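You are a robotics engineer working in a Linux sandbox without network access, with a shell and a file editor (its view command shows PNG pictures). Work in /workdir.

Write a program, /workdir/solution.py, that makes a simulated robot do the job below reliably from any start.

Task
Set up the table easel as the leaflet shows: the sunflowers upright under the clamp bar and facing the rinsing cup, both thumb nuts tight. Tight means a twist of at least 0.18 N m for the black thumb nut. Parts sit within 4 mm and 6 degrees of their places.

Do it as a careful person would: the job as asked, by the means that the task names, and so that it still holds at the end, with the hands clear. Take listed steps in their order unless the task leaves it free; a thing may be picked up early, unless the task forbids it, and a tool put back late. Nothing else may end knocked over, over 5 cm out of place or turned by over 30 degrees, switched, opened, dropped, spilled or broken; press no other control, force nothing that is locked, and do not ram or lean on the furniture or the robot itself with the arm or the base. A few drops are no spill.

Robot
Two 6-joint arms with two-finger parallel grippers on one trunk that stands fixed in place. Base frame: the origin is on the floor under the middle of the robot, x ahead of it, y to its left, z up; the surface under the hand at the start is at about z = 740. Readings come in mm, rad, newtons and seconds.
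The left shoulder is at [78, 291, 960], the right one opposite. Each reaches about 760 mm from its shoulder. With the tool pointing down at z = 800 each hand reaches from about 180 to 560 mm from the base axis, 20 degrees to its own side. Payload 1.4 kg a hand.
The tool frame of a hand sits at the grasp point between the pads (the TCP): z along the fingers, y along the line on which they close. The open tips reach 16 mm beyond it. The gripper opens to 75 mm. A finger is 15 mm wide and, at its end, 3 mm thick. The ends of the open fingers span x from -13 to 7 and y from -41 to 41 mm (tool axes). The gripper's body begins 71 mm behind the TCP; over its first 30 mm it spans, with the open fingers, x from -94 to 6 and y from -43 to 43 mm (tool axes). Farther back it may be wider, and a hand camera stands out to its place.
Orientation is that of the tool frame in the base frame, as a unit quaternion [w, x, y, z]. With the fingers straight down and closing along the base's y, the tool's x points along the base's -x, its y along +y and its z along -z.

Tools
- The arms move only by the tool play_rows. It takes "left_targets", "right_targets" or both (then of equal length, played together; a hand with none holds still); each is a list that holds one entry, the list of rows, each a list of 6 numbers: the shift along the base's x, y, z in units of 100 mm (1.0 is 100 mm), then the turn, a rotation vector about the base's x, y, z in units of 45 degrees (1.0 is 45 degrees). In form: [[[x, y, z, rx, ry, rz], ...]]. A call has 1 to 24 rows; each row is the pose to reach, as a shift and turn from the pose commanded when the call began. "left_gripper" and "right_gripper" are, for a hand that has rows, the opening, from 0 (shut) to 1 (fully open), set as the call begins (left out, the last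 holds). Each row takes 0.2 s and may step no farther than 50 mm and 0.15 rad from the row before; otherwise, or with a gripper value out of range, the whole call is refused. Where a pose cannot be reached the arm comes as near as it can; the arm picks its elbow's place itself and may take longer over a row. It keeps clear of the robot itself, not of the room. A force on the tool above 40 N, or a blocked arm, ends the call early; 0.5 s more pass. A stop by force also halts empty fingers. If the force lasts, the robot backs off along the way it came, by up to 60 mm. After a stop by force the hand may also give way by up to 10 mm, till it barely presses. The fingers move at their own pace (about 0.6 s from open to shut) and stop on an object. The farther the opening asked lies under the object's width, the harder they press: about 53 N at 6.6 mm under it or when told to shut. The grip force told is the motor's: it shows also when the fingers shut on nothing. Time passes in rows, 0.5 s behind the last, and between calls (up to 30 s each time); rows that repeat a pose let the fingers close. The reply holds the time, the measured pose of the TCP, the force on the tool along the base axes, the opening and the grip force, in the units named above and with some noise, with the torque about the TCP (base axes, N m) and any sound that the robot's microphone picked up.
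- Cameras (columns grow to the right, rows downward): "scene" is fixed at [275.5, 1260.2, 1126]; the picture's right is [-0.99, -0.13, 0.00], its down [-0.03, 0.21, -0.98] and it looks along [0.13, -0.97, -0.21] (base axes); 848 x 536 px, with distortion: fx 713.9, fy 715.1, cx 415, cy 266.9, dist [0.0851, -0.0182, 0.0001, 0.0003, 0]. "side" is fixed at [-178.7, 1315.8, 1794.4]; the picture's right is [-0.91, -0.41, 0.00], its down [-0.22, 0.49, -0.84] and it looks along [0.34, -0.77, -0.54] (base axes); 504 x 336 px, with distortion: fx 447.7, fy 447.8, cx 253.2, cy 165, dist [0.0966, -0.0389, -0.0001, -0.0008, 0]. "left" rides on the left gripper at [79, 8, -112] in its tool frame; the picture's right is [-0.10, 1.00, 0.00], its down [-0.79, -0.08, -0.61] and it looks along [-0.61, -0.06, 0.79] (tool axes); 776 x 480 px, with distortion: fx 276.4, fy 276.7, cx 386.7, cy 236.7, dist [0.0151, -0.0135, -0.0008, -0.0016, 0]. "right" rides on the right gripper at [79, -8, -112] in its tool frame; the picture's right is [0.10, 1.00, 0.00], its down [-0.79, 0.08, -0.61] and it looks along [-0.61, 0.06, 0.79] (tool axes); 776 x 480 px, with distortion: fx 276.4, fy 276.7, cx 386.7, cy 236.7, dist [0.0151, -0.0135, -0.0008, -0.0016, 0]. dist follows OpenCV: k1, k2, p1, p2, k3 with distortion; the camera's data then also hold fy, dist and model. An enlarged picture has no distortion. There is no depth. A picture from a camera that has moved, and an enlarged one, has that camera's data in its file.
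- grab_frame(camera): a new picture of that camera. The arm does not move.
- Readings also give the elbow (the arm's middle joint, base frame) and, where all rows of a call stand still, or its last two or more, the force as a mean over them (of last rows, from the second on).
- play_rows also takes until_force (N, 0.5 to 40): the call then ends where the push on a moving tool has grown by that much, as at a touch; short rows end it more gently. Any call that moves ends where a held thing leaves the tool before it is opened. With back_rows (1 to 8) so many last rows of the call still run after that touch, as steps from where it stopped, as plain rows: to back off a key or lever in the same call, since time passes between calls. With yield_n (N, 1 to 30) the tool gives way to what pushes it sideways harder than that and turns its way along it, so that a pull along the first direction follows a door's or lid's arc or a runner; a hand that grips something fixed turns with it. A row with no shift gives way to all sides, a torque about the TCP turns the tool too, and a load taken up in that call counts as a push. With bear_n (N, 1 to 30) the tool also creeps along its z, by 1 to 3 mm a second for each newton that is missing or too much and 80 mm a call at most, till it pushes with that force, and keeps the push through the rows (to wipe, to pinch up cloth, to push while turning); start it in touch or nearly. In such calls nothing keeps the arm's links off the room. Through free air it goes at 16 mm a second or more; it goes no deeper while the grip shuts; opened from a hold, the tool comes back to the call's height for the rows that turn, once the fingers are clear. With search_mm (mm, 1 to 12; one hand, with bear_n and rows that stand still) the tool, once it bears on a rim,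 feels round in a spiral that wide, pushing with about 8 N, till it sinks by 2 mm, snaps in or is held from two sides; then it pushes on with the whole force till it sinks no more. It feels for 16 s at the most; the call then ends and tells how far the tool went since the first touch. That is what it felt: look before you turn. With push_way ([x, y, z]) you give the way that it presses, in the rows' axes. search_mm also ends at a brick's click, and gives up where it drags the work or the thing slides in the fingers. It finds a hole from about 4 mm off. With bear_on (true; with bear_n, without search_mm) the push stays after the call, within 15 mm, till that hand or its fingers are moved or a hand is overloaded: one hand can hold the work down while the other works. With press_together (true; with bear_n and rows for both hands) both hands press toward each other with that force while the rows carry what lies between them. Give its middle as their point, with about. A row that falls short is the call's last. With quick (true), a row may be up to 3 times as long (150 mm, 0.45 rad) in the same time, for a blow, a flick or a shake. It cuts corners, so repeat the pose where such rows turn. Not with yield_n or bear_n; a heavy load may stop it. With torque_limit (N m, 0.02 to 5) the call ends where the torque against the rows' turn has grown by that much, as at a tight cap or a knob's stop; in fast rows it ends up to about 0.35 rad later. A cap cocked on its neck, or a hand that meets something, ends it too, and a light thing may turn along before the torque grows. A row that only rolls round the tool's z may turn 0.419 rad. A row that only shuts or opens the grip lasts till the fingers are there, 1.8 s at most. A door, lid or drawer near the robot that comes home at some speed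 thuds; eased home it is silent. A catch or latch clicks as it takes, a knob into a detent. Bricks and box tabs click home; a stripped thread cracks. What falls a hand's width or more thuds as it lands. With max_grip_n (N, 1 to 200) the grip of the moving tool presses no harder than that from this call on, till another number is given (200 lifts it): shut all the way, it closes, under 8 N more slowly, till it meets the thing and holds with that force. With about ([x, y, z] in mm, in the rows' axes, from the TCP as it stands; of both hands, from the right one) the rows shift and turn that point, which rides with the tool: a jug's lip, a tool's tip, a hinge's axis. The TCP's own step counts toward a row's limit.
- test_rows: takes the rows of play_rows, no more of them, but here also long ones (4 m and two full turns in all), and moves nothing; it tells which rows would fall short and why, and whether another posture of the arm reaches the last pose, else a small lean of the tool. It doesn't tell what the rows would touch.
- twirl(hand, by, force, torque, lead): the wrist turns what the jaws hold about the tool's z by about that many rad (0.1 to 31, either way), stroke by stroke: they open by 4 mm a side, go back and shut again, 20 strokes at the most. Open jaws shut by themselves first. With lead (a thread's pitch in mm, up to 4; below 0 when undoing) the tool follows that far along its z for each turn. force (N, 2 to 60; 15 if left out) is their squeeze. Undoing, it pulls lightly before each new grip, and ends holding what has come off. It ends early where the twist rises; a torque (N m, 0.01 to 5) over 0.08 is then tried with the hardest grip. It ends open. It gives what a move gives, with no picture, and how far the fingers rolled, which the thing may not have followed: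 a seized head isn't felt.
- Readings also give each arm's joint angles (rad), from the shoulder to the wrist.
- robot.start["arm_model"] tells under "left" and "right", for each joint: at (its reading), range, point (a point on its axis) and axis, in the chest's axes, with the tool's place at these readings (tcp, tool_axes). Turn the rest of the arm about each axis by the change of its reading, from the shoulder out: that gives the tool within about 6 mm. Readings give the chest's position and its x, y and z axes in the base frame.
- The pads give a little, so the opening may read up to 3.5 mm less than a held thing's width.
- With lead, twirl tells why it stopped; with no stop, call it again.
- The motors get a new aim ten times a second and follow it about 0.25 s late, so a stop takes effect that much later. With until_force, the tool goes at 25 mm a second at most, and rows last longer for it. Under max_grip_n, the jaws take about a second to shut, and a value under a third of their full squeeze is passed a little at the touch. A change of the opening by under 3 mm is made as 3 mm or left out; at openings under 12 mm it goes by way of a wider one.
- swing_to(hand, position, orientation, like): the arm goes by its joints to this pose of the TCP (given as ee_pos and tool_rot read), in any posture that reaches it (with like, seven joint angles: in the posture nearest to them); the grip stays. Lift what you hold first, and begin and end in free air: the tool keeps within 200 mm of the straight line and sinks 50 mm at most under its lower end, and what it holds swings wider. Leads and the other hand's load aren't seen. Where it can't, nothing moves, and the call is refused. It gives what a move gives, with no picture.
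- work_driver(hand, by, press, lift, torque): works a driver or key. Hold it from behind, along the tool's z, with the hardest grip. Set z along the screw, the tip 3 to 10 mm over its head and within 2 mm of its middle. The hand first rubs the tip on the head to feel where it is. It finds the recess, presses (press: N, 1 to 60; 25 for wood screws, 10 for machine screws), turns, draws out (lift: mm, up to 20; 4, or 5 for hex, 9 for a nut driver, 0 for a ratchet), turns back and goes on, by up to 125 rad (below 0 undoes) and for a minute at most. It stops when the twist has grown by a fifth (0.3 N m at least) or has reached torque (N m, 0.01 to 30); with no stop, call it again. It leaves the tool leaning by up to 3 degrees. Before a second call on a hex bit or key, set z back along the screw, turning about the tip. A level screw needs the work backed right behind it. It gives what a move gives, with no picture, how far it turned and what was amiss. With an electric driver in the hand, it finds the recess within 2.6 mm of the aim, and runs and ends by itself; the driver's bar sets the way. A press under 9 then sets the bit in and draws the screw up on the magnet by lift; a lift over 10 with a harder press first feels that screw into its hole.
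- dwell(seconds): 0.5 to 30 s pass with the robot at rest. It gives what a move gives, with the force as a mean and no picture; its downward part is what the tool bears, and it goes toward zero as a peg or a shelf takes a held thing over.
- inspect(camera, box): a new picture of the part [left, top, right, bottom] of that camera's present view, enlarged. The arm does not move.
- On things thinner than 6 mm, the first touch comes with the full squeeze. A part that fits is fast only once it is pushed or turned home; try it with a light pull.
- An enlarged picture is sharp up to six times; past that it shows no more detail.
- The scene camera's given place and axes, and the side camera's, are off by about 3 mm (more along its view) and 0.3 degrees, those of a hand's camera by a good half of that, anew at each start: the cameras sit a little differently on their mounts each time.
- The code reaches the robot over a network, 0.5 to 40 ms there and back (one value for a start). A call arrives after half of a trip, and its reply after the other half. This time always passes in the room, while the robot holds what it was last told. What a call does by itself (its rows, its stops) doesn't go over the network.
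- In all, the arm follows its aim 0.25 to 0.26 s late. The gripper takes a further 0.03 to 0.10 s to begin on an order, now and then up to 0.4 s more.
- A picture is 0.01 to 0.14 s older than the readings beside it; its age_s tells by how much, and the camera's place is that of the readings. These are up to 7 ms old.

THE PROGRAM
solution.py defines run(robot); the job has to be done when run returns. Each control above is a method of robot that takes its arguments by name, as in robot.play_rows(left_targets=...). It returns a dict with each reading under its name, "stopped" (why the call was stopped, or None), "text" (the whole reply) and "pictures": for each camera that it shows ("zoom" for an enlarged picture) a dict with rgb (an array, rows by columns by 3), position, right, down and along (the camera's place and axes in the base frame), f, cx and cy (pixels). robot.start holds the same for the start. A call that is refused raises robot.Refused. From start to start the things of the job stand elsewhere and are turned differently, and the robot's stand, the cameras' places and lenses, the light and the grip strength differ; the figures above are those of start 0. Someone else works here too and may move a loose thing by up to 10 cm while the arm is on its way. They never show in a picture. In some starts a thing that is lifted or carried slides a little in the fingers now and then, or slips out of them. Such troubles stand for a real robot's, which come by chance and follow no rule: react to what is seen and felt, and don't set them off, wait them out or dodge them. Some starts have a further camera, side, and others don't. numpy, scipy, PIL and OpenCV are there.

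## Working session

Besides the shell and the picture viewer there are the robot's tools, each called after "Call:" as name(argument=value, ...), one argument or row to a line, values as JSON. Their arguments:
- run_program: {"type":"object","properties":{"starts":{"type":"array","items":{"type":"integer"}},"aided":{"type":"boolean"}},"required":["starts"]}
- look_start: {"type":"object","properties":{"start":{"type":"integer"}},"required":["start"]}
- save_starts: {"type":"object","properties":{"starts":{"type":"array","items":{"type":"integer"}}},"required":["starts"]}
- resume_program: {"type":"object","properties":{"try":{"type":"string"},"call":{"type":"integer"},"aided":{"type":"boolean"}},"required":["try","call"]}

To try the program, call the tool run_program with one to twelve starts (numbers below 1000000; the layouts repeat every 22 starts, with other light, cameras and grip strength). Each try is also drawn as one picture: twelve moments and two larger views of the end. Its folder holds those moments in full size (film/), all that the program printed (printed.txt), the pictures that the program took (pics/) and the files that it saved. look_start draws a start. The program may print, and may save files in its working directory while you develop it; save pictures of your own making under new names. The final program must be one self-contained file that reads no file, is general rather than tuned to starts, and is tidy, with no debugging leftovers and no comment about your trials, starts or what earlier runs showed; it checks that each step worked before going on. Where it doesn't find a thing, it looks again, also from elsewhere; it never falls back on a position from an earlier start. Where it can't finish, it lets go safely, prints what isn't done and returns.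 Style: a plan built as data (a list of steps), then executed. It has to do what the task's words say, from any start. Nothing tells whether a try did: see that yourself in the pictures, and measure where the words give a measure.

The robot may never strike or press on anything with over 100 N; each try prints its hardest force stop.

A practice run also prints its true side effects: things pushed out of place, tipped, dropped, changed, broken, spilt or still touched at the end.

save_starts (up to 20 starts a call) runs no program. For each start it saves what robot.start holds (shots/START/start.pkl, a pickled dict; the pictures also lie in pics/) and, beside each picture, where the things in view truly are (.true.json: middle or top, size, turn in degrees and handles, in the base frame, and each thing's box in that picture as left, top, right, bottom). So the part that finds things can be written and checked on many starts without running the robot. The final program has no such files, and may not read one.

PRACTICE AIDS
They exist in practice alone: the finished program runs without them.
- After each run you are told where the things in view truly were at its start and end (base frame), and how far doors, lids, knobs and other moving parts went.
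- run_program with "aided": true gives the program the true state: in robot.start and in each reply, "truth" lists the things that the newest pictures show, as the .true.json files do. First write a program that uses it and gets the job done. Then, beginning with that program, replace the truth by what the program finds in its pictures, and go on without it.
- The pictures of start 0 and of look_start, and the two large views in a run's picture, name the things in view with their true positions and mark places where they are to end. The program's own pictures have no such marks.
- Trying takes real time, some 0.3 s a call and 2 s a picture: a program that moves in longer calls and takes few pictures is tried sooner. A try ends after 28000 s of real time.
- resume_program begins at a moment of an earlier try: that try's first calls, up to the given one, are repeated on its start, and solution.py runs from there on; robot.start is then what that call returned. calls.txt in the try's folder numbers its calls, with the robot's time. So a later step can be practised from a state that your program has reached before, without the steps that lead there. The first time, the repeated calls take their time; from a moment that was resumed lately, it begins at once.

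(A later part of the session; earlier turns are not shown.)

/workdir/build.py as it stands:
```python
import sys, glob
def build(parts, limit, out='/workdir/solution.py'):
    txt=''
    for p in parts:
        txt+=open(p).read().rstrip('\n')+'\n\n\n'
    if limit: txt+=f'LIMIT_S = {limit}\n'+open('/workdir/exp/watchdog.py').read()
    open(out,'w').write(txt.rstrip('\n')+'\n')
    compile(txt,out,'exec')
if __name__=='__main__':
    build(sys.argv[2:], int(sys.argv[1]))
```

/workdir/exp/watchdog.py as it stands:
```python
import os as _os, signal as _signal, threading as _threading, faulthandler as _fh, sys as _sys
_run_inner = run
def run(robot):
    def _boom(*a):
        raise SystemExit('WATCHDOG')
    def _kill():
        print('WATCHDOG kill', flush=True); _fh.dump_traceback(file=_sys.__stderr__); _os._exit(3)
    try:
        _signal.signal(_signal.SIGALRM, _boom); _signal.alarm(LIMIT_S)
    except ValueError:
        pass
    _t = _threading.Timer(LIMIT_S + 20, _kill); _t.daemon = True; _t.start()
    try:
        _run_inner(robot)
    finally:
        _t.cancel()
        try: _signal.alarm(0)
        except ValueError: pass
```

```bash
cd /workdir; cat src/j_hands.py
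```

```text
# ---------------------------------------------------------------- handling the parts

GRIP, HAUL_PRESS = dict(cup=18.0, canvas=30.0, nut=30.0), 5.0
ASKEW = 5.0  # mm off the line to its place, at which a part is not in its opening but beside it
PARKED = {hand: inverse(hand, pose((205, 500 * s, 975), tool_axes(0.95 * s, 0.25))) for hand, s in SIDE.items()}


class Hands:
    """Takes, carries, fits and lets go of parts, and raises a Setback wherever that does not work out."""

    def __init__(self, rig, eyes, planner):
        self.rig, self.eyes, self.planner, self.world = rig, eyes, planner, rig.world
        self.foot, self.grips = self.world.parts["foot"], {}

    def space(self, hand, opening=0.0):
        world = self.world
        load = [part for part in world.present() if world.carrier(part) == hand]
        return Space(world, hand, max(opening, world.opening[hand]),
                     load=[(part.shape, inv(world.tool(hand)) @ world.place(part)) for part in load])

    def check(self, hand, stopped):
        """Raise if the held part is gone or the move was cut short."""
        part = self.world.held(hand)
        if part and self.world.opening[hand] < self.grips[hand].width - 6:
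            self.rig.grip(hand, self.grips[hand].width + SNUG)
            self.lose(part)
            raise Setback(f"the {part.kind} slipped out of the fingers")
        if stopped:
            raise Setback(f"the {hand} arm stopped: {stopped}")

    def lose(self, part):
        """A part is not where it was thought to be: it has fallen along its way down, or lies somewhere else."""
        world, T = self.world, self.world.place(part)
        part.last, part.fitted = T[:3, 3], False
        if part is self.foot:
            world.put(part, None, flat_pose(*T[:2, 3], yaw_of(T)), doubt((5, 5, 0.05), (0.02, 0.02, 3)))
        elif isinstance(part.parent, str) and self.engaged(part, 25.0):
            world.attach(part, self.foot)
        elif part.parent is not None:
            part.parent, part.local, part.dropped = None, None, True
        part.sure = False

    def confirm(self, parts, cameras, points=None):
        missing = self.eyes.watch(parts, cameras, points)
        for part in missing:
            if part.parent is None:
                self.lose(part)
        if missing:
            raise Setback(f"the {missing[0].kind} is not where it was expected")

    def heed(self):
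        """Raise if one of the other loose parts has not shown in its place in the last pictures."""
        for part in self.world.present():
            if part.sure and part.misses > 1 and part.parent is None and part.kind in GRASPS:
                self.lose(part)
                raise Setback(f"the {part.kind} has been moved")

    # Through free air

    def travel(self, hand, q, opening=None, then=()):
        """Go to a posture; the other arm first gets out of its way, and of the postures that follow."""
        space = self.space(hand, opening or 0.0)
        way = space.route(self.world.q[hand], q) if space.gap_to_other(np.array([q, *then])).min() > 25 else None
        if way is None:
            self.park(OTHER[hand])
            way = self.space(hand, opening or 0.0).route(self.world.q[hand], q, 4000)
        self.go(hand, way, opening)

    def go(self, hand, way, opening=None):
        if way is None:
            raise Setback(f"the {hand} arm has no free way")
        for q in way[1:]:
            self.check(hand, self.rig.follow(hand, [q], 0.7 if self.world.held(hand) else 1.0, opening=opening))

    def park(self, hand):
        if not np.allclose(self.world.q[hand], PARKED[hand], atol=0.1):
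            self.go(hand, self.space(hand).route(self.world.q[hand], PARKED[hand], 4000))

    def slide(self, hand, *targets, **options):
        self.check(hand, self.rig.slide(hand, *targets, **options))

    # Taking and letting go

    def pads(self, hand):
        return self.world.tool(hand) @ pose(PAD)

    def grasp(self, part, hold):
        """Go to a part, looking at it on the way, and shut the fingers on it."""
        world, hand, before = self.world, hold.hand, self.world.place(part)

        def aim(distance):
            T = world.place(part)
            if np.linalg.norm(apply(T, part.shape.corners) - apply(before, part.shape.corners), axis=1).max() > 18:
                raise Setback(f"the {part.kind} has moved")
            return backoff(rocked(T, T @ hold.tool, hold.tilt)[0], distance)

        opening = min(hold.width + (GAPE + 40 * abs(hold.tilt) if part.parent is None else SNUG), 75.0)
        self.travel(hand, world.joints(hand, aim(55.0)), opening, then=[world.joints(hand, aim(0.0))])
        self.confirm([part], [hand, "scene"])
        self.heed()
        self.slide(hand, aim(20.0))
        self.confirm([part], [hand], around(apply(aim(0.0), PAD), 90))
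        self.slide(hand, aim(10.0), aim(1.5), pace=0.3)
        self.rig.settle(hand, aim(0.0), apply(aim(0.0), PAD), 1.2, 1.2, 3)
        if hold.tilt:
            T = world.place(part)
            gripped = rocked(T, T @ hold.tool, hold.tilt)[1]
            self.rig.bear(hand, [between(aim(0.0), gripped, s) for s in np.linspace(0.1, 1, 10)],
                          T[:3, 3], np.zeros(3), opening=0.0, max_grip_n=6.0)
            part.local = turned(T, T[:3, 0] * hold.tilt, T[:3, 3])
            world.loosen(part, doubt(3.0, 4.0))
        self.shut(part, hold)

    def squeeze(self, hand, width, force):
        """Shut the fingers; tells whether they came to rest on something of this width."""
        for _ in range(4):
            self.rig.grip(hand, 0.0, max_grip_n=force)
            excess = self.world.opening[hand] - width
            if excess < 0.7 and self.rig.reply[hand + "_grasp_force"] > 0.6 * min(force, 40.0):
                break
        return -5.0 < excess < 2.5

    def shut(self, part, hold, force=None):
        world, hand = self.world, hold.hand
        if not self.squeeze(hand, hold.width, force or GRIP.get(part.kind, 200.0)):
            self.rig.grip(hand, min(hold.width + GAPE, 75.0))
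            self.withdraw(hand)
            raise Setback(f"the fingers did not get hold of the {part.kind}")
        self.grips[hand], part.fitted, part.dropped = hold, False, False
        part.rest = part.local if part.parent is None else part.rest
        world.attach(part, hand)
        world.loosen(part, doubt((0.7, 2.0, 0.7), (1.5, 1.0, 1.5)), self.pads(hand))
        world.assume(part, hand, inv(hold.tool), self.pads(hand), doubt((30, 0.3, 30), (0.4, 30, 0.3)))

    def review(self, hand, cameras, size, points=None, others=()):
        """Look how the held part sits; it may have slid between the pads by about `size` mm or degrees."""
        part = self.world.held(hand)
        self.world.loosen(part, doubt((size, 0.05, size), (0.1, size, 0.1)), self.pads(hand))
        self.confirm([part, *others], cameras, points)

    def pick(self, part, hold):
        self.grasp(part, hold)
        up = self.world.place(part)[:3, 2] if hold.tilt else EZ
        T = shifted(self.world.tool(hold.hand), 18 * up)
        self.slide(hold.hand, T, shifted(T, (LIFT + headroom(hold.tilt) - 18) * EZ), pace=0.3)
        if part.kind == "canvas":
            self.world.loosen(self.world.parts["block"], doubt((6, 6, 0), (0, 0, 3)))
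        self.review(hold.hand, [hold.hand, "scene"], 2.0)

    def open(self, hand, width):
        """Ease the push and open the fingers a little wider than the thing between them."""
        T = self.world.tool(hand)
        self.rig.bear(hand, [T], T[:3, 3], np.zeros(3))
        self.rig.grip(hand, min(width + SNUG, 75.0))

    def release(self, hand, parent):
        """Let go of the held part and draw back."""
        world, part = self.world, self.world.held(hand)
        self.open(hand, self.grips[hand].width)
        world.attach(part, parent)
        world.loosen(part, doubt(1.0, 1.0))
        self.withdraw(hand)
        return part

    def withdraw(self, hand):
        T = self.world.tool(hand)
        ways = [backoff(T, 55.0), shifted(T, -55 * T[:3, 2]), shifted(T, 55 * EZ),
                backoff(T, 28.0), shifted(T, -28 * T[:3, 2])]
        q = self.world.joints(hand, np.array([[between(T, B, s) for s in (0.15, 0.3, 0.6, 1.0)] for B in ways]))
        gaps = self.space(hand).clearance(q.reshape(-1, 6)).reshape(len(ways), -1)
        scores = (np.minimum(gaps.min(1), 4.0) + 0.1 * np.minimum(gaps[:, -1], 20.0)
                  + 100 * np.minimum(slack(q).min(1), 0.0))
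        self.slide(hand, ways[np.argmax(scores - 0.1 * np.arange(len(ways)))], pace=0.35)

    def orient(self, hand, scores):
        """Give the held part the one of its equivalent frames that scores best where it is going."""
        part, hold = self.world.held(hand), self.grips[hand]
        if scores[hold.index].max() == NONE:
            raise Setback(f"the {part.kind} cannot be taken to its place as it is held")
        tool = GRASPS[part.kind].poses[hold.index, scores[hold.index].argmax()]
        self.world.relabel(part, hold.tool @ inv(tool))
        self.grips[hand] = hold._replace(tool=tool)

    def put_down(self, hand, spot):
        """Set the held part on the table."""
        world, part = self.world, self.world.held(hand)
        scene, grip = self.planner.scene(), self.grips[hand]
        self.orient(hand, self.planner.holds(hand, part, spot, scene, among=only(part, grip)))
        above, down = (world.joints(hand, shifted(spot, height * EZ) @ inv(part.local)) for height in (LIFT, 0.0))
        self.travel(hand, above, then=[down])
        self.review(hand, [hand, "scene"], 3.0)
        self.heed()
        self.slide(hand, shifted(spot, 7 * EZ) @ inv(part.local), pace=0.4)
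        self.rig.settle(hand, shifted(spot, 5 * EZ) @ inv(part.local), spot[:3, 3], 1.5, 0.8, 2)
        self.touch_down(hand, spot)
        self.let_stand(hand, spot)

    def touch_down(self, hand, spot):
        part = self.world.held(hand)
        for _ in range(10):
            height = self.world.place(part)[2, 3] - spot[2, 3]
            poses = [shifted(spot, (height - k) * EZ) @ inv(part.local) for k in (1.5, 3.0)]
            self.check(hand, self.rig.bear(hand, poses, spot[:3, 3], -1.0 * EZ * (height < 2)))
            now = self.world.place(part)[2, 3] - spot[2, 3]
            if now < -4 or now < 1.5 and height - now < 1.0:
                break
        if now > 5:
            self.slide(hand, shifted(self.world.tool(hand), LIFT / 2 * EZ), pace=0.3)
            raise Setback(f"something lies under the {part.kind}")

    def let_stand(self, hand, spot):
        """Let go of a part that stands on the table as `spot` does, and look where it is."""
        world, part = self.world, self.release(hand, None)
        T, middle = world.place(part), pose(apply(world.place(part), part.shape.middle))
        level = turned(spot, rotvec(T[:3, :3] @ spot[:3, :3].T) * EZ, spot[:3, 3])
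        level[:2, 3] += (middle[:3, 3] - apply(level, part.shape.middle))[:2]
        world.put(part, None, level, np.zeros(6))
        world.loosen(part, doubt((3, 3, 0.05), (0.02, 0.02, 2)), middle)
        self.confirm([part], [hand, "scene"])

    def convey(self, move):
        """Carry out a Haul or a Carry."""
        if isinstance(move, Haul):
            return self.haul(move)
        self.pick(move.part, move.hold)
        if move.spot is not None:
            self.put_down(move.hold.hand, move.spot)

    def haul(self, haul):
        """Press a fingertip on a part and drag it over the table."""
        world, part, hand, before = self.world, haul.part, haul.hand, self.world.place(haul.part)
        above = world.joints(hand, shifted(haul.tools[0], LIFT * EZ))
        self.travel(hand, above, 0.0, then=world.joints(hand, haul.tools))
        self.confirm([part], [hand, "scene"])
        tip = min(apply(haul.tools[0], FINGERTIPS), key=lambda corner: corner[2])
        shift = apply(world.place(part) @ inv(before), tip) - tip
        if np.linalg.norm(shift) > 18:
            raise Setback(f"the {part.kind} has moved")
        tools = shifted(haul.tools, shift)
        self.slide(hand, shifted(tools[0], 4 * EZ), pace=0.3)
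        self.rig.settle(hand, shifted(tools[0], 3 * EZ), tip + shift, 2.0, 2.0, 2)
        along = unit(tools[-1, :3, 3] - tools[0, :3, 3])
        stopped = (self.rig.bear(hand, tools[[0]], tip, -1.5 * EZ)
                   or self.rig.bear(hand, tools[[0, 0]], tip, -HAUL_PRESS * EZ)
                   or self.rig.bear(hand, tools, tip, HAUL_PRESS * (0.3 * along - EZ)))
        self.rig.bear(hand, [world.tool(hand)], tip, np.zeros(3))
        world.put(part, None, haul.end, doubt(20.0, 10.0))
        self.lose(part)
        self.slide(hand, shifted(world.tool(hand), LIFT * EZ), pace=0.35, opening=GAPE)
        self.check(hand, stopped)

    def move_foot(self, hold, way):
        world, hand = self.world, hold.hand
        above = world.joints(hand, backoff(way[0] @ hold.tool, 55.0))
        self.travel(hand, above, then=world.joints(hand, way @ hold.tool))
        self.grasp(self.foot, hold)
        lifted = way[1, 2, 3] > TABLE + 1
        heights = [2.0] * (len(way) - 2) + [8.0 if lifted else 2.0]
        targets = [shifted(T, height * EZ) @ inv(self.foot.local) for T, height in zip(way[1:], heights)]
        self.slide(hand, *targets, pace=0.35)
        if lifted:
            self.review(hand, [hand, "scene"], 3.0)
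            self.touch_down(hand, way[-1])
        self.let_stand(hand, way[-1])

    # Fitting a part

    def seat(self, part, height=0.0):
        """The pose that a part should have at a height above its place, going by what it rests on."""
        world, seat, site = self.world, SEATS[part.name], self.world.place(self.foot)
        T = site @ shifted(seat.pose, height * EZ)
        if seat.bases == ("foot",):
            return T
        moves = [world.place(world.parts[name]) @ inv(site @ SEATS[name].pose) for name in seat.bases]
        if len(moves) == 1:
            return moves[0] @ T
        a, b = (apply(move @ T, x * EX) for move, x in zip(moves, (-POST_X, POST_X)))
        return pose((a + b) / 2, rot(EZ * np.cross(T[:3, 0], unit(b - a))[2]) @ T[:3, :3])

    def height(self, part):
        return (inv(self.seat(part)) @ self.world.place(part))[2, 3]

    def misfit(self, part, height=None):
        """How far (mm) and how askew (degrees) a part is from the line to its place, or from one height on it."""
        D = inv(self.seat(part, self.height(part) if height is None else height)) @ self.world.place(part)
        turn = math.acos(min(D[2, 2], 1.0)) if part.kind in ("nut", "cup") else np.linalg.norm(rotvec(D[:3, :3]))
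        return np.linalg.norm(D[:3, 3]), turn / DEG

    def engaged(self, part, above=0.0):
        """Whether a part is in line with its place and below the first opening on its way, or so far above it."""
        if part is self.foot:
            return False
        shift, turn = self.misfit(part)
        return shift < 9 and turn < 12 and -8 < self.height(part) < SEATS[part.name].mouths[0][0] + above

    def caught(self, part):
        """Whether a part is so far down its way that it would stay in it when let go of."""
        if not self.engaged(part) or self.misfit(part)[0] > ASKEW:
            return False
        mouth = min(mouth for mouth, play in SEATS[part.name].mouths if play)
        return self.height(part) < mouth - (0.7 if part.kind == "nut" else min(mouth / 3, 8.0))

    def aim(self, part, height, sideways=(0, 0), yaw=0.0):
        return self.seat(part, height) @ pose((*sideways, 0), rot(EZ * yaw)) @ inv(part.local)

    def focus(self, part, height):
        """Points around the spot where a part meets what it goes on."""
        half = np.clip(part.shape.hi[0] + 25, 50, 110)
        return apply(self.seat(part, height), [(x, y, z) for x in (-half, half) for y in (-40, 40) for z in (-55, 60)])

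    def bases(self, part):
        return [self.world.parts[name] for name in SEATS[part.name].bases]

    def disturb(self, size):
        """Allow that the easel has been pushed about by so many millimetres."""
        self.world.loosen(self.foot, doubt((size, size, 0.05), (0.05 * size, 0.05 * size, size / 2)))
        self.world.sway(0.15 * min(size, 2.0))

    def examine(self, hand, part, size):
        """Look from all sides how the held part stands to its place; either may have moved by about `size`."""
        self.disturb(size)
        self.review(hand, self.eyes.fixed[:1] + [OTHER[hand], hand] + self.eyes.fixed[1:], size,
                    self.focus(part, self.height(part)), [self.foot])

    def prospects(self, hand):
        """Scores [grasp, symmetry] for taking the held part to its place as it is held."""
        part = self.world.held(hand)
        site, grip = self.world.place(self.foot), self.grips[hand]
        return self.planner.seat_scores(hand, part, site, self.planner.scene(), only(part, grip))

    def bring(self, hand):
        """Carry the held part over its place, with the other hand's camera set to watch."""
        world, part = self.world, self.world.held(hand)
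        self.orient(hand, self.prospects(hand))
        top, turns = SEATS[part.name].mouths[0][0], (0.0, 0.5, 1.0) if part.kind == "nut" else (0.0,)
        down = world.joints(hand, np.array([self.aim(part, top + HOVER), self.aim(part, top / 2)]
                                           + [self.aim(part, 0.0, yaw=-turn * FIRST_STROKE * NOTCH) for turn in turns]))
        if slack(down).min() < 0:
            raise Setback(f"the {part.kind} cannot be taken to its place as it is held")
        higher = world.joints(hand, np.array([self.aim(part, top + h) for h in (32, 24)]))
        self.travel(hand, next((q for q in higher if slack(q) > 0.02), down[0]), then=down)
        self.station(OTHER[hand], part, down)
        self.examine(hand, part, 3.0)

    def station(self, hand, part, keep_clear):
        points = self.focus(part, SEATS[part.name].mouths[0][0] - 10)
        for q in self.eyes.best_viewpoints(hand, points, part, self.bases(part), keep_clear):
            way = self.space(hand).route(self.world.q[hand], q)
            if way:
                return self.go(hand, way)

    def align(self, hand, part, mouth, play):
        """Stop just above an opening and set the part over it."""
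        if self.height(part) > mouth + 7:
            self.slide(hand, self.aim(part, mouth + 7), pace=0.3)
        self.examine(hand, part, 0.7)
        self.rig.settle(hand, self.aim(part, mouth + 3.5), self.seat(part, mouth + 3.5)[:3, 3], play * 1.3, 0.5, 4)
        self.check(hand, None)

    def sink(self, hand, part, end, step, patience=7):
        """Lower the part to a height, working it round where it catches; tells whether it got there."""
        stalls, lowest = 0, self.height(part)
        for _ in range(20 + int(lowest - end) // 3):
            height = self.height(part)
            if height < end + 0.7 or stalls and end == 0 and lowest < 2.5:
                return True
            if stalls == patience:
                break
            goal = lowest - (2.5 if stalls else np.clip(lowest - end, 2.5, step))
            if stalls:
                angles, radius = np.arange(8) * math.pi / 4 * (-1) ** stalls, min(1.2 + 0.6 * stalls, 3.2)
                poses = [self.aim(part, goal, (radius * math.cos(a), radius * math.sin(a)),
                                  0.4 * radius * DEG * math.sin(1.5 * a)) for a in angles]
            else:
                poses = [self.aim(part, h) for h in np.linspace(height, goal, 3)[1:-1]]
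            poses.append(self.aim(part, goal))
            self.check(hand, self.rig.bear(hand, poses, self.seat(part, height)[:3, 3], -min(stalls, 4) * EZ))
            stalls = stalls + 1 if lowest - self.height(part) < max(0.3 * (lowest - goal), 1.2 * bool(stalls)) else 0
            lowest = min(lowest, self.height(part))
            if stalls in (2, 4, 6):
                self.examine(hand, part, 1.5)
                lowest = self.height(part)
                if self.misfit(part)[0] > ASKEW:
                    break
        return False

    def insert(self, hand):
        part = self.world.held(hand)
        for mouth, play in SEATS[part.name].mouths:
            if self.height(part) > mouth - 4:
                if play:
                    self.align(hand, part, mouth, play)
                if not (self.sink(hand, part, mouth + 3, 10.0) and self.sink(hand, part, max(mouth - 5, 0), 2.5)):
                    raise Setback(f"the {part.kind} does not go in")
        if not self.sink(hand, part, 0, 10.0):
            raise Setback(f"the {part.kind} does not go all the way down")
        home = self.aim(part, self.height(part) - 2)
        self.check(hand, self.rig.bear(hand, [home] * 2, self.seat(part)[:3, 3], -4.0 * EZ))

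    def lift_out(self, hand):
        """Raise the held part clear of its place: held straight or, if the wrist cannot do that, as it was taken."""
        part = self.world.held(hand)
        heights = np.linspace(self.height(part), SEATS[part.name].mouths[0][0] + HOVER, 4)[1:]
        seats = np.array([self.seat(part, height) for height in heights])
        straight = slack(self.world.joints(hand, seats @ inv(part.local))).min() > 0
        self.slide(hand, *seats @ (inv(part.local) if straight else self.grips[hand].tool), pace=0.25)

    def suppose(self, part, height):
        """Take a part to be on its way down at about this height, with the play that it has there."""
        self.world.put(part, self.foot, inv(self.world.place(self.foot)) @ self.seat(part, height), np.zeros(6))
        play = doubt((3.0, 0.6, 2.0), (2.0, 0.5, 0.5)) if part.kind == "canvas" else doubt((0.6, 0.6, 2.0), 0.9)
        self.world.loosen(part, play, self.seat(part, height + min(part.shape.middle[2], 20.0)))

    def inspect(self, part, cameras):
        """Look whether a part that has been let go of sits in its place."""
        self.suppose(part, 0.0)
        self.disturb(1.5)
        if self.eyes.watch([self.foot, part], cameras, self.focus(part, 0.0)):
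            part.sure = False
            raise Setback(f"the {part.kind} does not show in its place")
        if part.kind == "canvas" and facing(self.world, part, self.eyes.views) < 0:
            raise Setback("the sunflowers face away from the cup's recess")
        shift, turn = self.misfit(part, min(self.height(part), 0.0))
        part.fitted = shift < 3.0 and turn < 4.0
        if not part.fitted:
            raise Setback(f"the {part.kind} sits {shift:.0f} mm and {turn:.0f} degrees off its place")

    def trace(self, part):
        """Look along a part's way down for where it has come to rest."""
        top = SEATS[part.name].mouths[0][0]
        self.disturb(3.0)
        points = np.vstack([self.focus(part, 0.0), self.focus(part, top)])
        self.confirm([self.foot], self.eyes.fixed + list(SIDE), points)
        heights, backing = np.linspace(0, top, int(top / 7) + 2), []
        for height in heights:
            self.suppose(part, height)
            backing.append(sum(self.eyes.backing(part)) * (1.0 if height else 1.05))
        self.suppose(part, heights[np.argmax(backing)])
        part.sure = self.eyes.accept(part)
```

```bash
cd /workdir; cat src/l_job.py
```

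```text
# ---------------------------------------------------------------- the job

Step = namedtuple("Step", "text action part")
ATTEMPTS = 8
LOOKOUTS = [{hand: inverse(hand, pose((x, y * s, z), tool_axes(heading * s, lean))) for hand, s in SIDE.items()}
            for x, y, z, heading, lean in ((330, 280, 1080, -0.15, 0.6), (300, 440, 1080, 0.2, 0.55),
                                           (420, 200, 1100, -0.3, 0.5))]


def succeeds(text, action, *arguments, tries=1):
    """Try something; whatever keeps it from working is reported, so that the arms can still be brought to safety."""
    for _ in range(tries):
        try:
            action(*arguments)
            return True
        except Exception as trouble:
            print(f"{text}: {trouble}")
    return False


class Job:
    """The actions that the plan's steps are made of; each can be taken up again after a setback."""

    def __init__(self, robot):
        self.world = World(robot.start)
        self.rig, self.planner = Rig(robot, self.world), Planner(self.world)
        self.eyes, self.finder = Eyes(self.rig), Finder(self.rig)
        self.hands = Hands(self.rig, self.eyes, self.planner)
        self.wrench, self.foot = Wrench(self.hands), self.hands.foot

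    # Finding

    def look_from(self, postures, thorough=False):
        """Take each free hand to the first of its postures that it has a way to, and look."""
        for hand, some in postures.items():
            for q in () if self.world.held(hand) else some:
                space = self.hands.space(hand)
                way = space.clearance(q[None])[0] > CRUISE and space.route(self.world.q[hand], q, 120)
                if way:
                    self.hands.go(hand, way)
                    break
        self.finder.scan(list(SIDE) + self.eyes.fixed, thorough)

    def locate(self, parts):
        """Find those of the parts whose place is not known, looking from ever more places."""
        for round_ in range(len(LOOKOUTS) + 3):
            for part in parts:
                if not part.sure and part.parent is self.foot and self.foot.sure:
                    self.hands.trace(part)
            missing = [part for part in parts if not part.sure]
            if not missing:
                return
            postures = {hand: [q] for hand, q in LOOKOUTS[round_ - 1].items()} if 0 < round_ <= len(LOOKOUTS) else {}
            if round_ > len(LOOKOUTS) and missing[0].last is not None:
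                target = np.r_[missing[0].last[:2], TABLE]
                postures = {hand: self.eyes.viewpoints(hand, target, (330,), (45, 70))[round_ % 2::6] for hand in SIDE}
            self.look_from(postures, thorough=round_ > 1)
        missing = [part.kind for part in parts if not part.sure]
        if missing:
            raise Setback("cannot find the " + ", ".join(missing))

    # Steps

    def survey(self, _):
        self.look_from({})
        self.look_from({hand: [q] for hand, q in LOOKOUTS[0].items()})
        self.locate([self.foot] + [self.world.parts[name] for name in SEATS])
        self.planner.rim = self.finder.rim()

    def take_stock(self, part):
        """Free the hands and make sure of the foot and of the parts from this one on; returns their names."""
        names = list(SEATS)[list(SEATS).index(part.name):]
        self.empty_hands()
        self.locate([self.foot] + [self.world.parts[name] for name in names])
        return names

    def gather(self, part):
        """While the foot is bare, bring nearer those parts from this one on that the easel will get in the way of."""
        for _ in range(4):
            names = self.take_stock(part)
            move = Siting(self.planner).early_move(self.world.place(self.foot), names)
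            if not move:
                break
            self.hands.convey(move)

    def site(self, part):
        """Move the foot if the steps from this part on are easier with it elsewhere; tells whether it did."""
        names, siting = self.take_stock(part), Siting(self.planner)
        move = siting.best(self.world.place(self.foot), names)[1]
        if not move or siting.rating(move[1][-1], part.name) == HOPELESS:
            return False
        self.hands.move_foot(*move)
        return True

    def fetch(self, part):
        """Get a part in hand, by a hold with which it can go on to its place; returns the hand."""
        hands, planner = self.hands, self.planner
        for _ in range(6):
            self.locate([self.foot, part])
            for hand in SIDE:
                if self.world.held(hand) is part and (hands.engaged(part) or hands.prospects(hand).max() > NONE):
                    return hand
            self.empty_hands()
            if part.parent is self.foot:
                move = planner.regrip(part, hands.seat(part), planner.scene(part))
            else:
                move = planner.transfer(part, self.world.place(self.foot), planner.scene(part))
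            if isinstance(move, Hold):
                hands.grasp(part, move)
            elif move:
                hands.convey(move)
            elif not self.site(part):
                break
        raise Setback(f"found no way to take the {part.kind} to its place")

    def fit(self, part):
        hands = self.hands
        self.locate([self.foot, part])
        if part.parent is self.foot and hands.height(part) < 3.0:
            return hands.inspect(part, self.eyes.fixed + list(SIDE))
        hand = self.fetch(part)
        if not hands.engaged(part):
            hands.bring(hand)
        hands.insert(hand)
        hands.release(hand, self.foot)
        hands.inspect(part, ["scene", OTHER[hand], hand])

    def screw(self, part):
        self.locate([self.foot, part])
        if part.parent is not self.foot:
            hand = self.fetch(part)
            if not self.hands.engaged(part):
                self.hands.bring(hand)
            self.wrench.start(hand)
        self.wrench.tighten(part)

    def finish(self, _):
        self.locate([self.foot])
        self.stand_back()
        self.hands.disturb(1.0)
        self.hands.confirm([self.foot], self.eyes.fixed)

    # When something goes wrong

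    def set_aside(self, hand):
        self.hands.put_down(hand, self.planner.aside(self.hands.grips[hand], self.world.held(hand)))

    def empty_hands(self):
        for hand in SIDE:
            if self.world.held(hand):
                self.set_aside(hand)

    def stand_back(self):
        self.empty_hands()
        for hand in SIDE:
            self.hands.park(hand)

    def recover(self, attempt):
        """Look round and free the arms for another try; every other time a held part is put down, to be taken anew."""
        hands, world = self.hands, self.world
        self.look_from({})
        for hand in SIDE:
            part = world.held(hand)
            if part is self.foot:
                spot = flat_pose(*world.place(part)[:2, 3], yaw_of(world.place(part)))
                hands.touch_down(hand, spot)
                hands.let_stand(hand, spot)
            elif part and hands.caught(part):
                hands.release(hand, self.foot).sure = False
            elif part:
                if hands.engaged(part):
                    hands.lift_out(hand)
                if attempt % 2:
                    self.set_aside(hand)
            elif hands.space(hand).clearance(world.q[hand][None])[0] < 12:
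                if self.rig.reply[hand + "_grasp_force"] > 3.0:
                    hands.open(hand, world.opening[hand])
                hands.withdraw(hand)

    def carry_out(self, step):
        """Do a step, trying again after each setback, with ever more varied grasps; tells whether it is done."""
        for attempt in range(ATTEMPTS):
            self.planner.whim = 0.8 * max(attempt - 1, 0)
            if succeeds(step.text, step.action, self, self.world.parts.get(step.part)):
                return True
            succeeds("make ready again", self.recover, attempt, tries=2)
        succeeds("let go and stand back", self.stand_back, tries=3)
        return False


PLAN = [Step("find the parts", Job.survey, None),
        Step("stand the foot within reach", Job.site, "post1"),
        Step("lay the other parts within reach", Job.gather, "ledge"),
        Step("put the first upright into the foot", Job.fit, "post1"),
        Step("put the second upright into the foot", Job.fit, "post2"),
        Step("stand the easel within reach", Job.site, "ledge"),
        Step("slide the ledge down the uprights", Job.fit, "ledge"),
        Step("stand the canvas in the ledge", Job.fit, "canvas"),
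        Step("slide the clamp bar onto the canvas", Job.fit, "clamp"),
        Step("put the head bar on the studs", Job.fit, "head"),
        Step("tighten the first thumb nut", Job.screw, "nut1"),
        Step("tighten the second thumb nut", Job.screw, "nut2"),
        Step("set the rinsing cup in its recess", Job.fit, "cup"),
        Step("take the hands clear", Job.finish, None)]


def run(robot):
    job = Job(robot)
    for done, step in enumerate(PLAN):
        if not job.carry_out(step):
            print("Not done: " + "; ".join(step.text for step in PLAN[done:]))
            return
    print("The easel is set up.")
```

View /workdir/runs/041_start61/film.png

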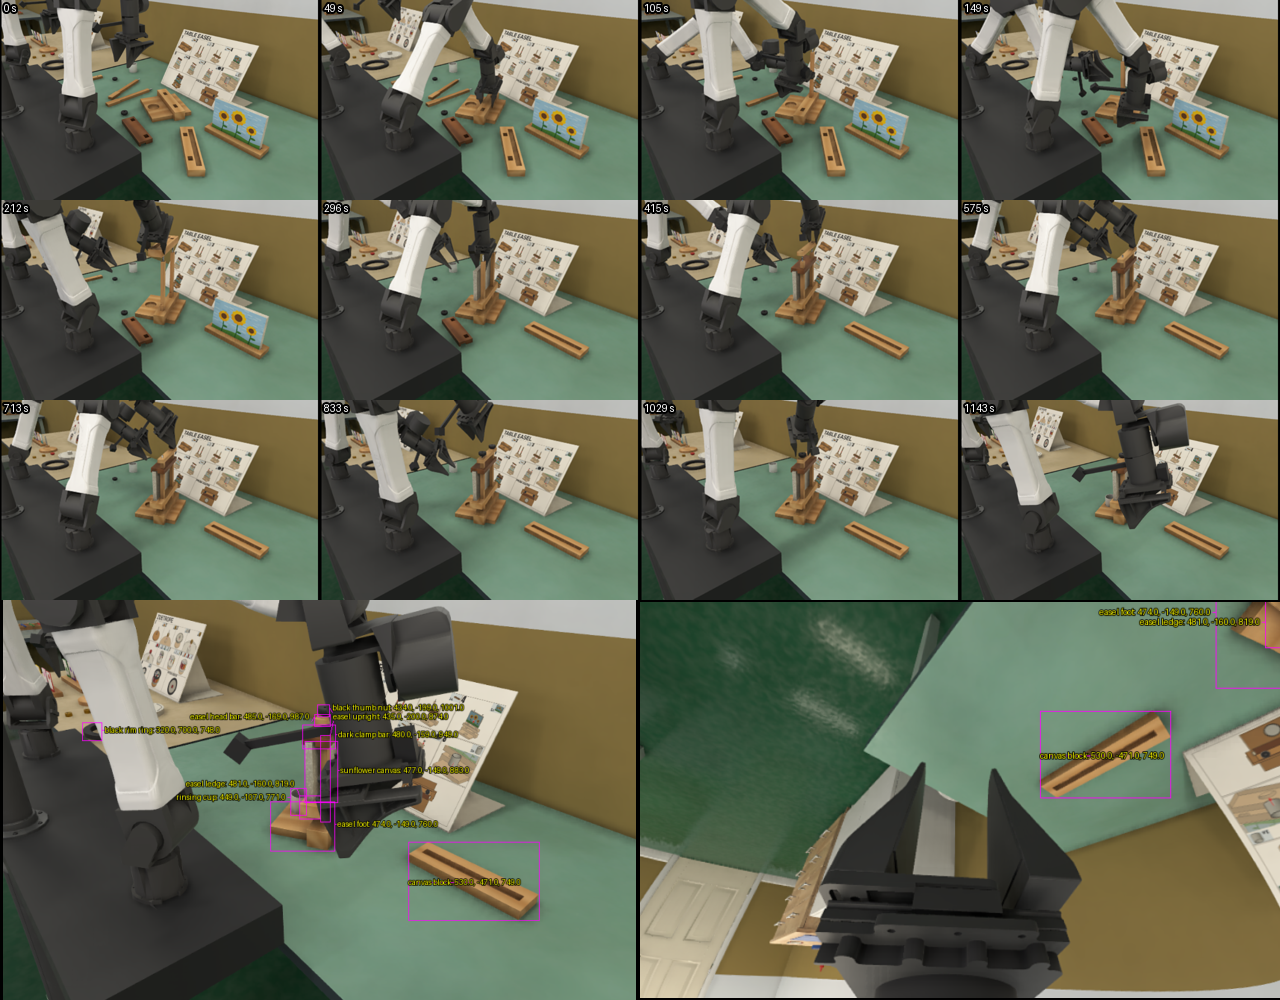

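```bash
cd /workdir; python3 build.py 0 src/*.py; wc solution.py; awk 'length>120' solution.py | head; python3 -m pyflakes solution.py 2>&1 | head; grep -n "open(\|pickle\|import \|time\.\|truth" solution.py | head -20; for s in 60 61 62 63 64 65 66 67 68 69 70 71; do echo "== $s"; grep -h "drawn tight\|set up\|Not done" runs/041_start$s/log.txt runs/041_start$s/printed.txt 2>/dev/null | cut -c1-150; done
```

```text
  2950  18749 151804 solution.py
python3.13: No module named pyflakes
8:import copy
9:import math
10:from collections import namedtuple
12:import cv2
13:import numpy as np
14:from scipy.ndimage import maximum_filter1d
15:from scipy.spatial import ConvexHull
16:from scipy.spatial.transform import Rotation
2342:    def open(self, hand, width):
2351:        self.open(hand, self.grips[hand].width)
2689:            hands.open(hand, hold.width)
2914:                    hands.open(hand, world.opening[hand])
== 60
A thumb nut is drawn tight with 0.30 N m.
A thumb nut is drawn tight with 0.31 N m.
== 61
A thumb nut is drawn tight with 0.31 N m.
A thumb nut is drawn tight with 0.31 N m.
== 62
A thumb nut is drawn tight with 0.31 N m.
A thumb nut is drawn tight with 0.34 N m.
== 63
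A thumb nut is drawn tight with 0.35 N m.
A thumb nut is drawn tight with 0.37 N m.
== 64
A thumb nut is drawn tight with 0.38 N m.
A thumb nut is drawn tight with 0.33 N m.
== 65
A thumb nut is drawn tight with 0.31 N m.
A thumb nut is drawn tight with 0.32 N m.
== 66
A thumb nut is drawn tight with 0.33 N m.
A thumb nut is drawn tight with 0.43 N m.
== 67
A thumb nut is drawn tight with 0.37 N m.
A thumb nut is drawn tight with 0.33 N m.
== 68
A thumb nut is drawn tight with 0.30 N m.
A thumb nut is drawn tight with 0.30 N m.
== 69
A thumb nut is drawn tight with 0.31 N m.
A thumb nut is drawn tight with 0.33 N m.
== 70
A thumb nut is drawn tight with 0.30 N m.
A thumb nut is drawn tight with 0.38 N m.
== 71
A thumb nut is drawn tight with 0.32 N m.
A thumb nut is drawn tight with 0.35 N m.
```

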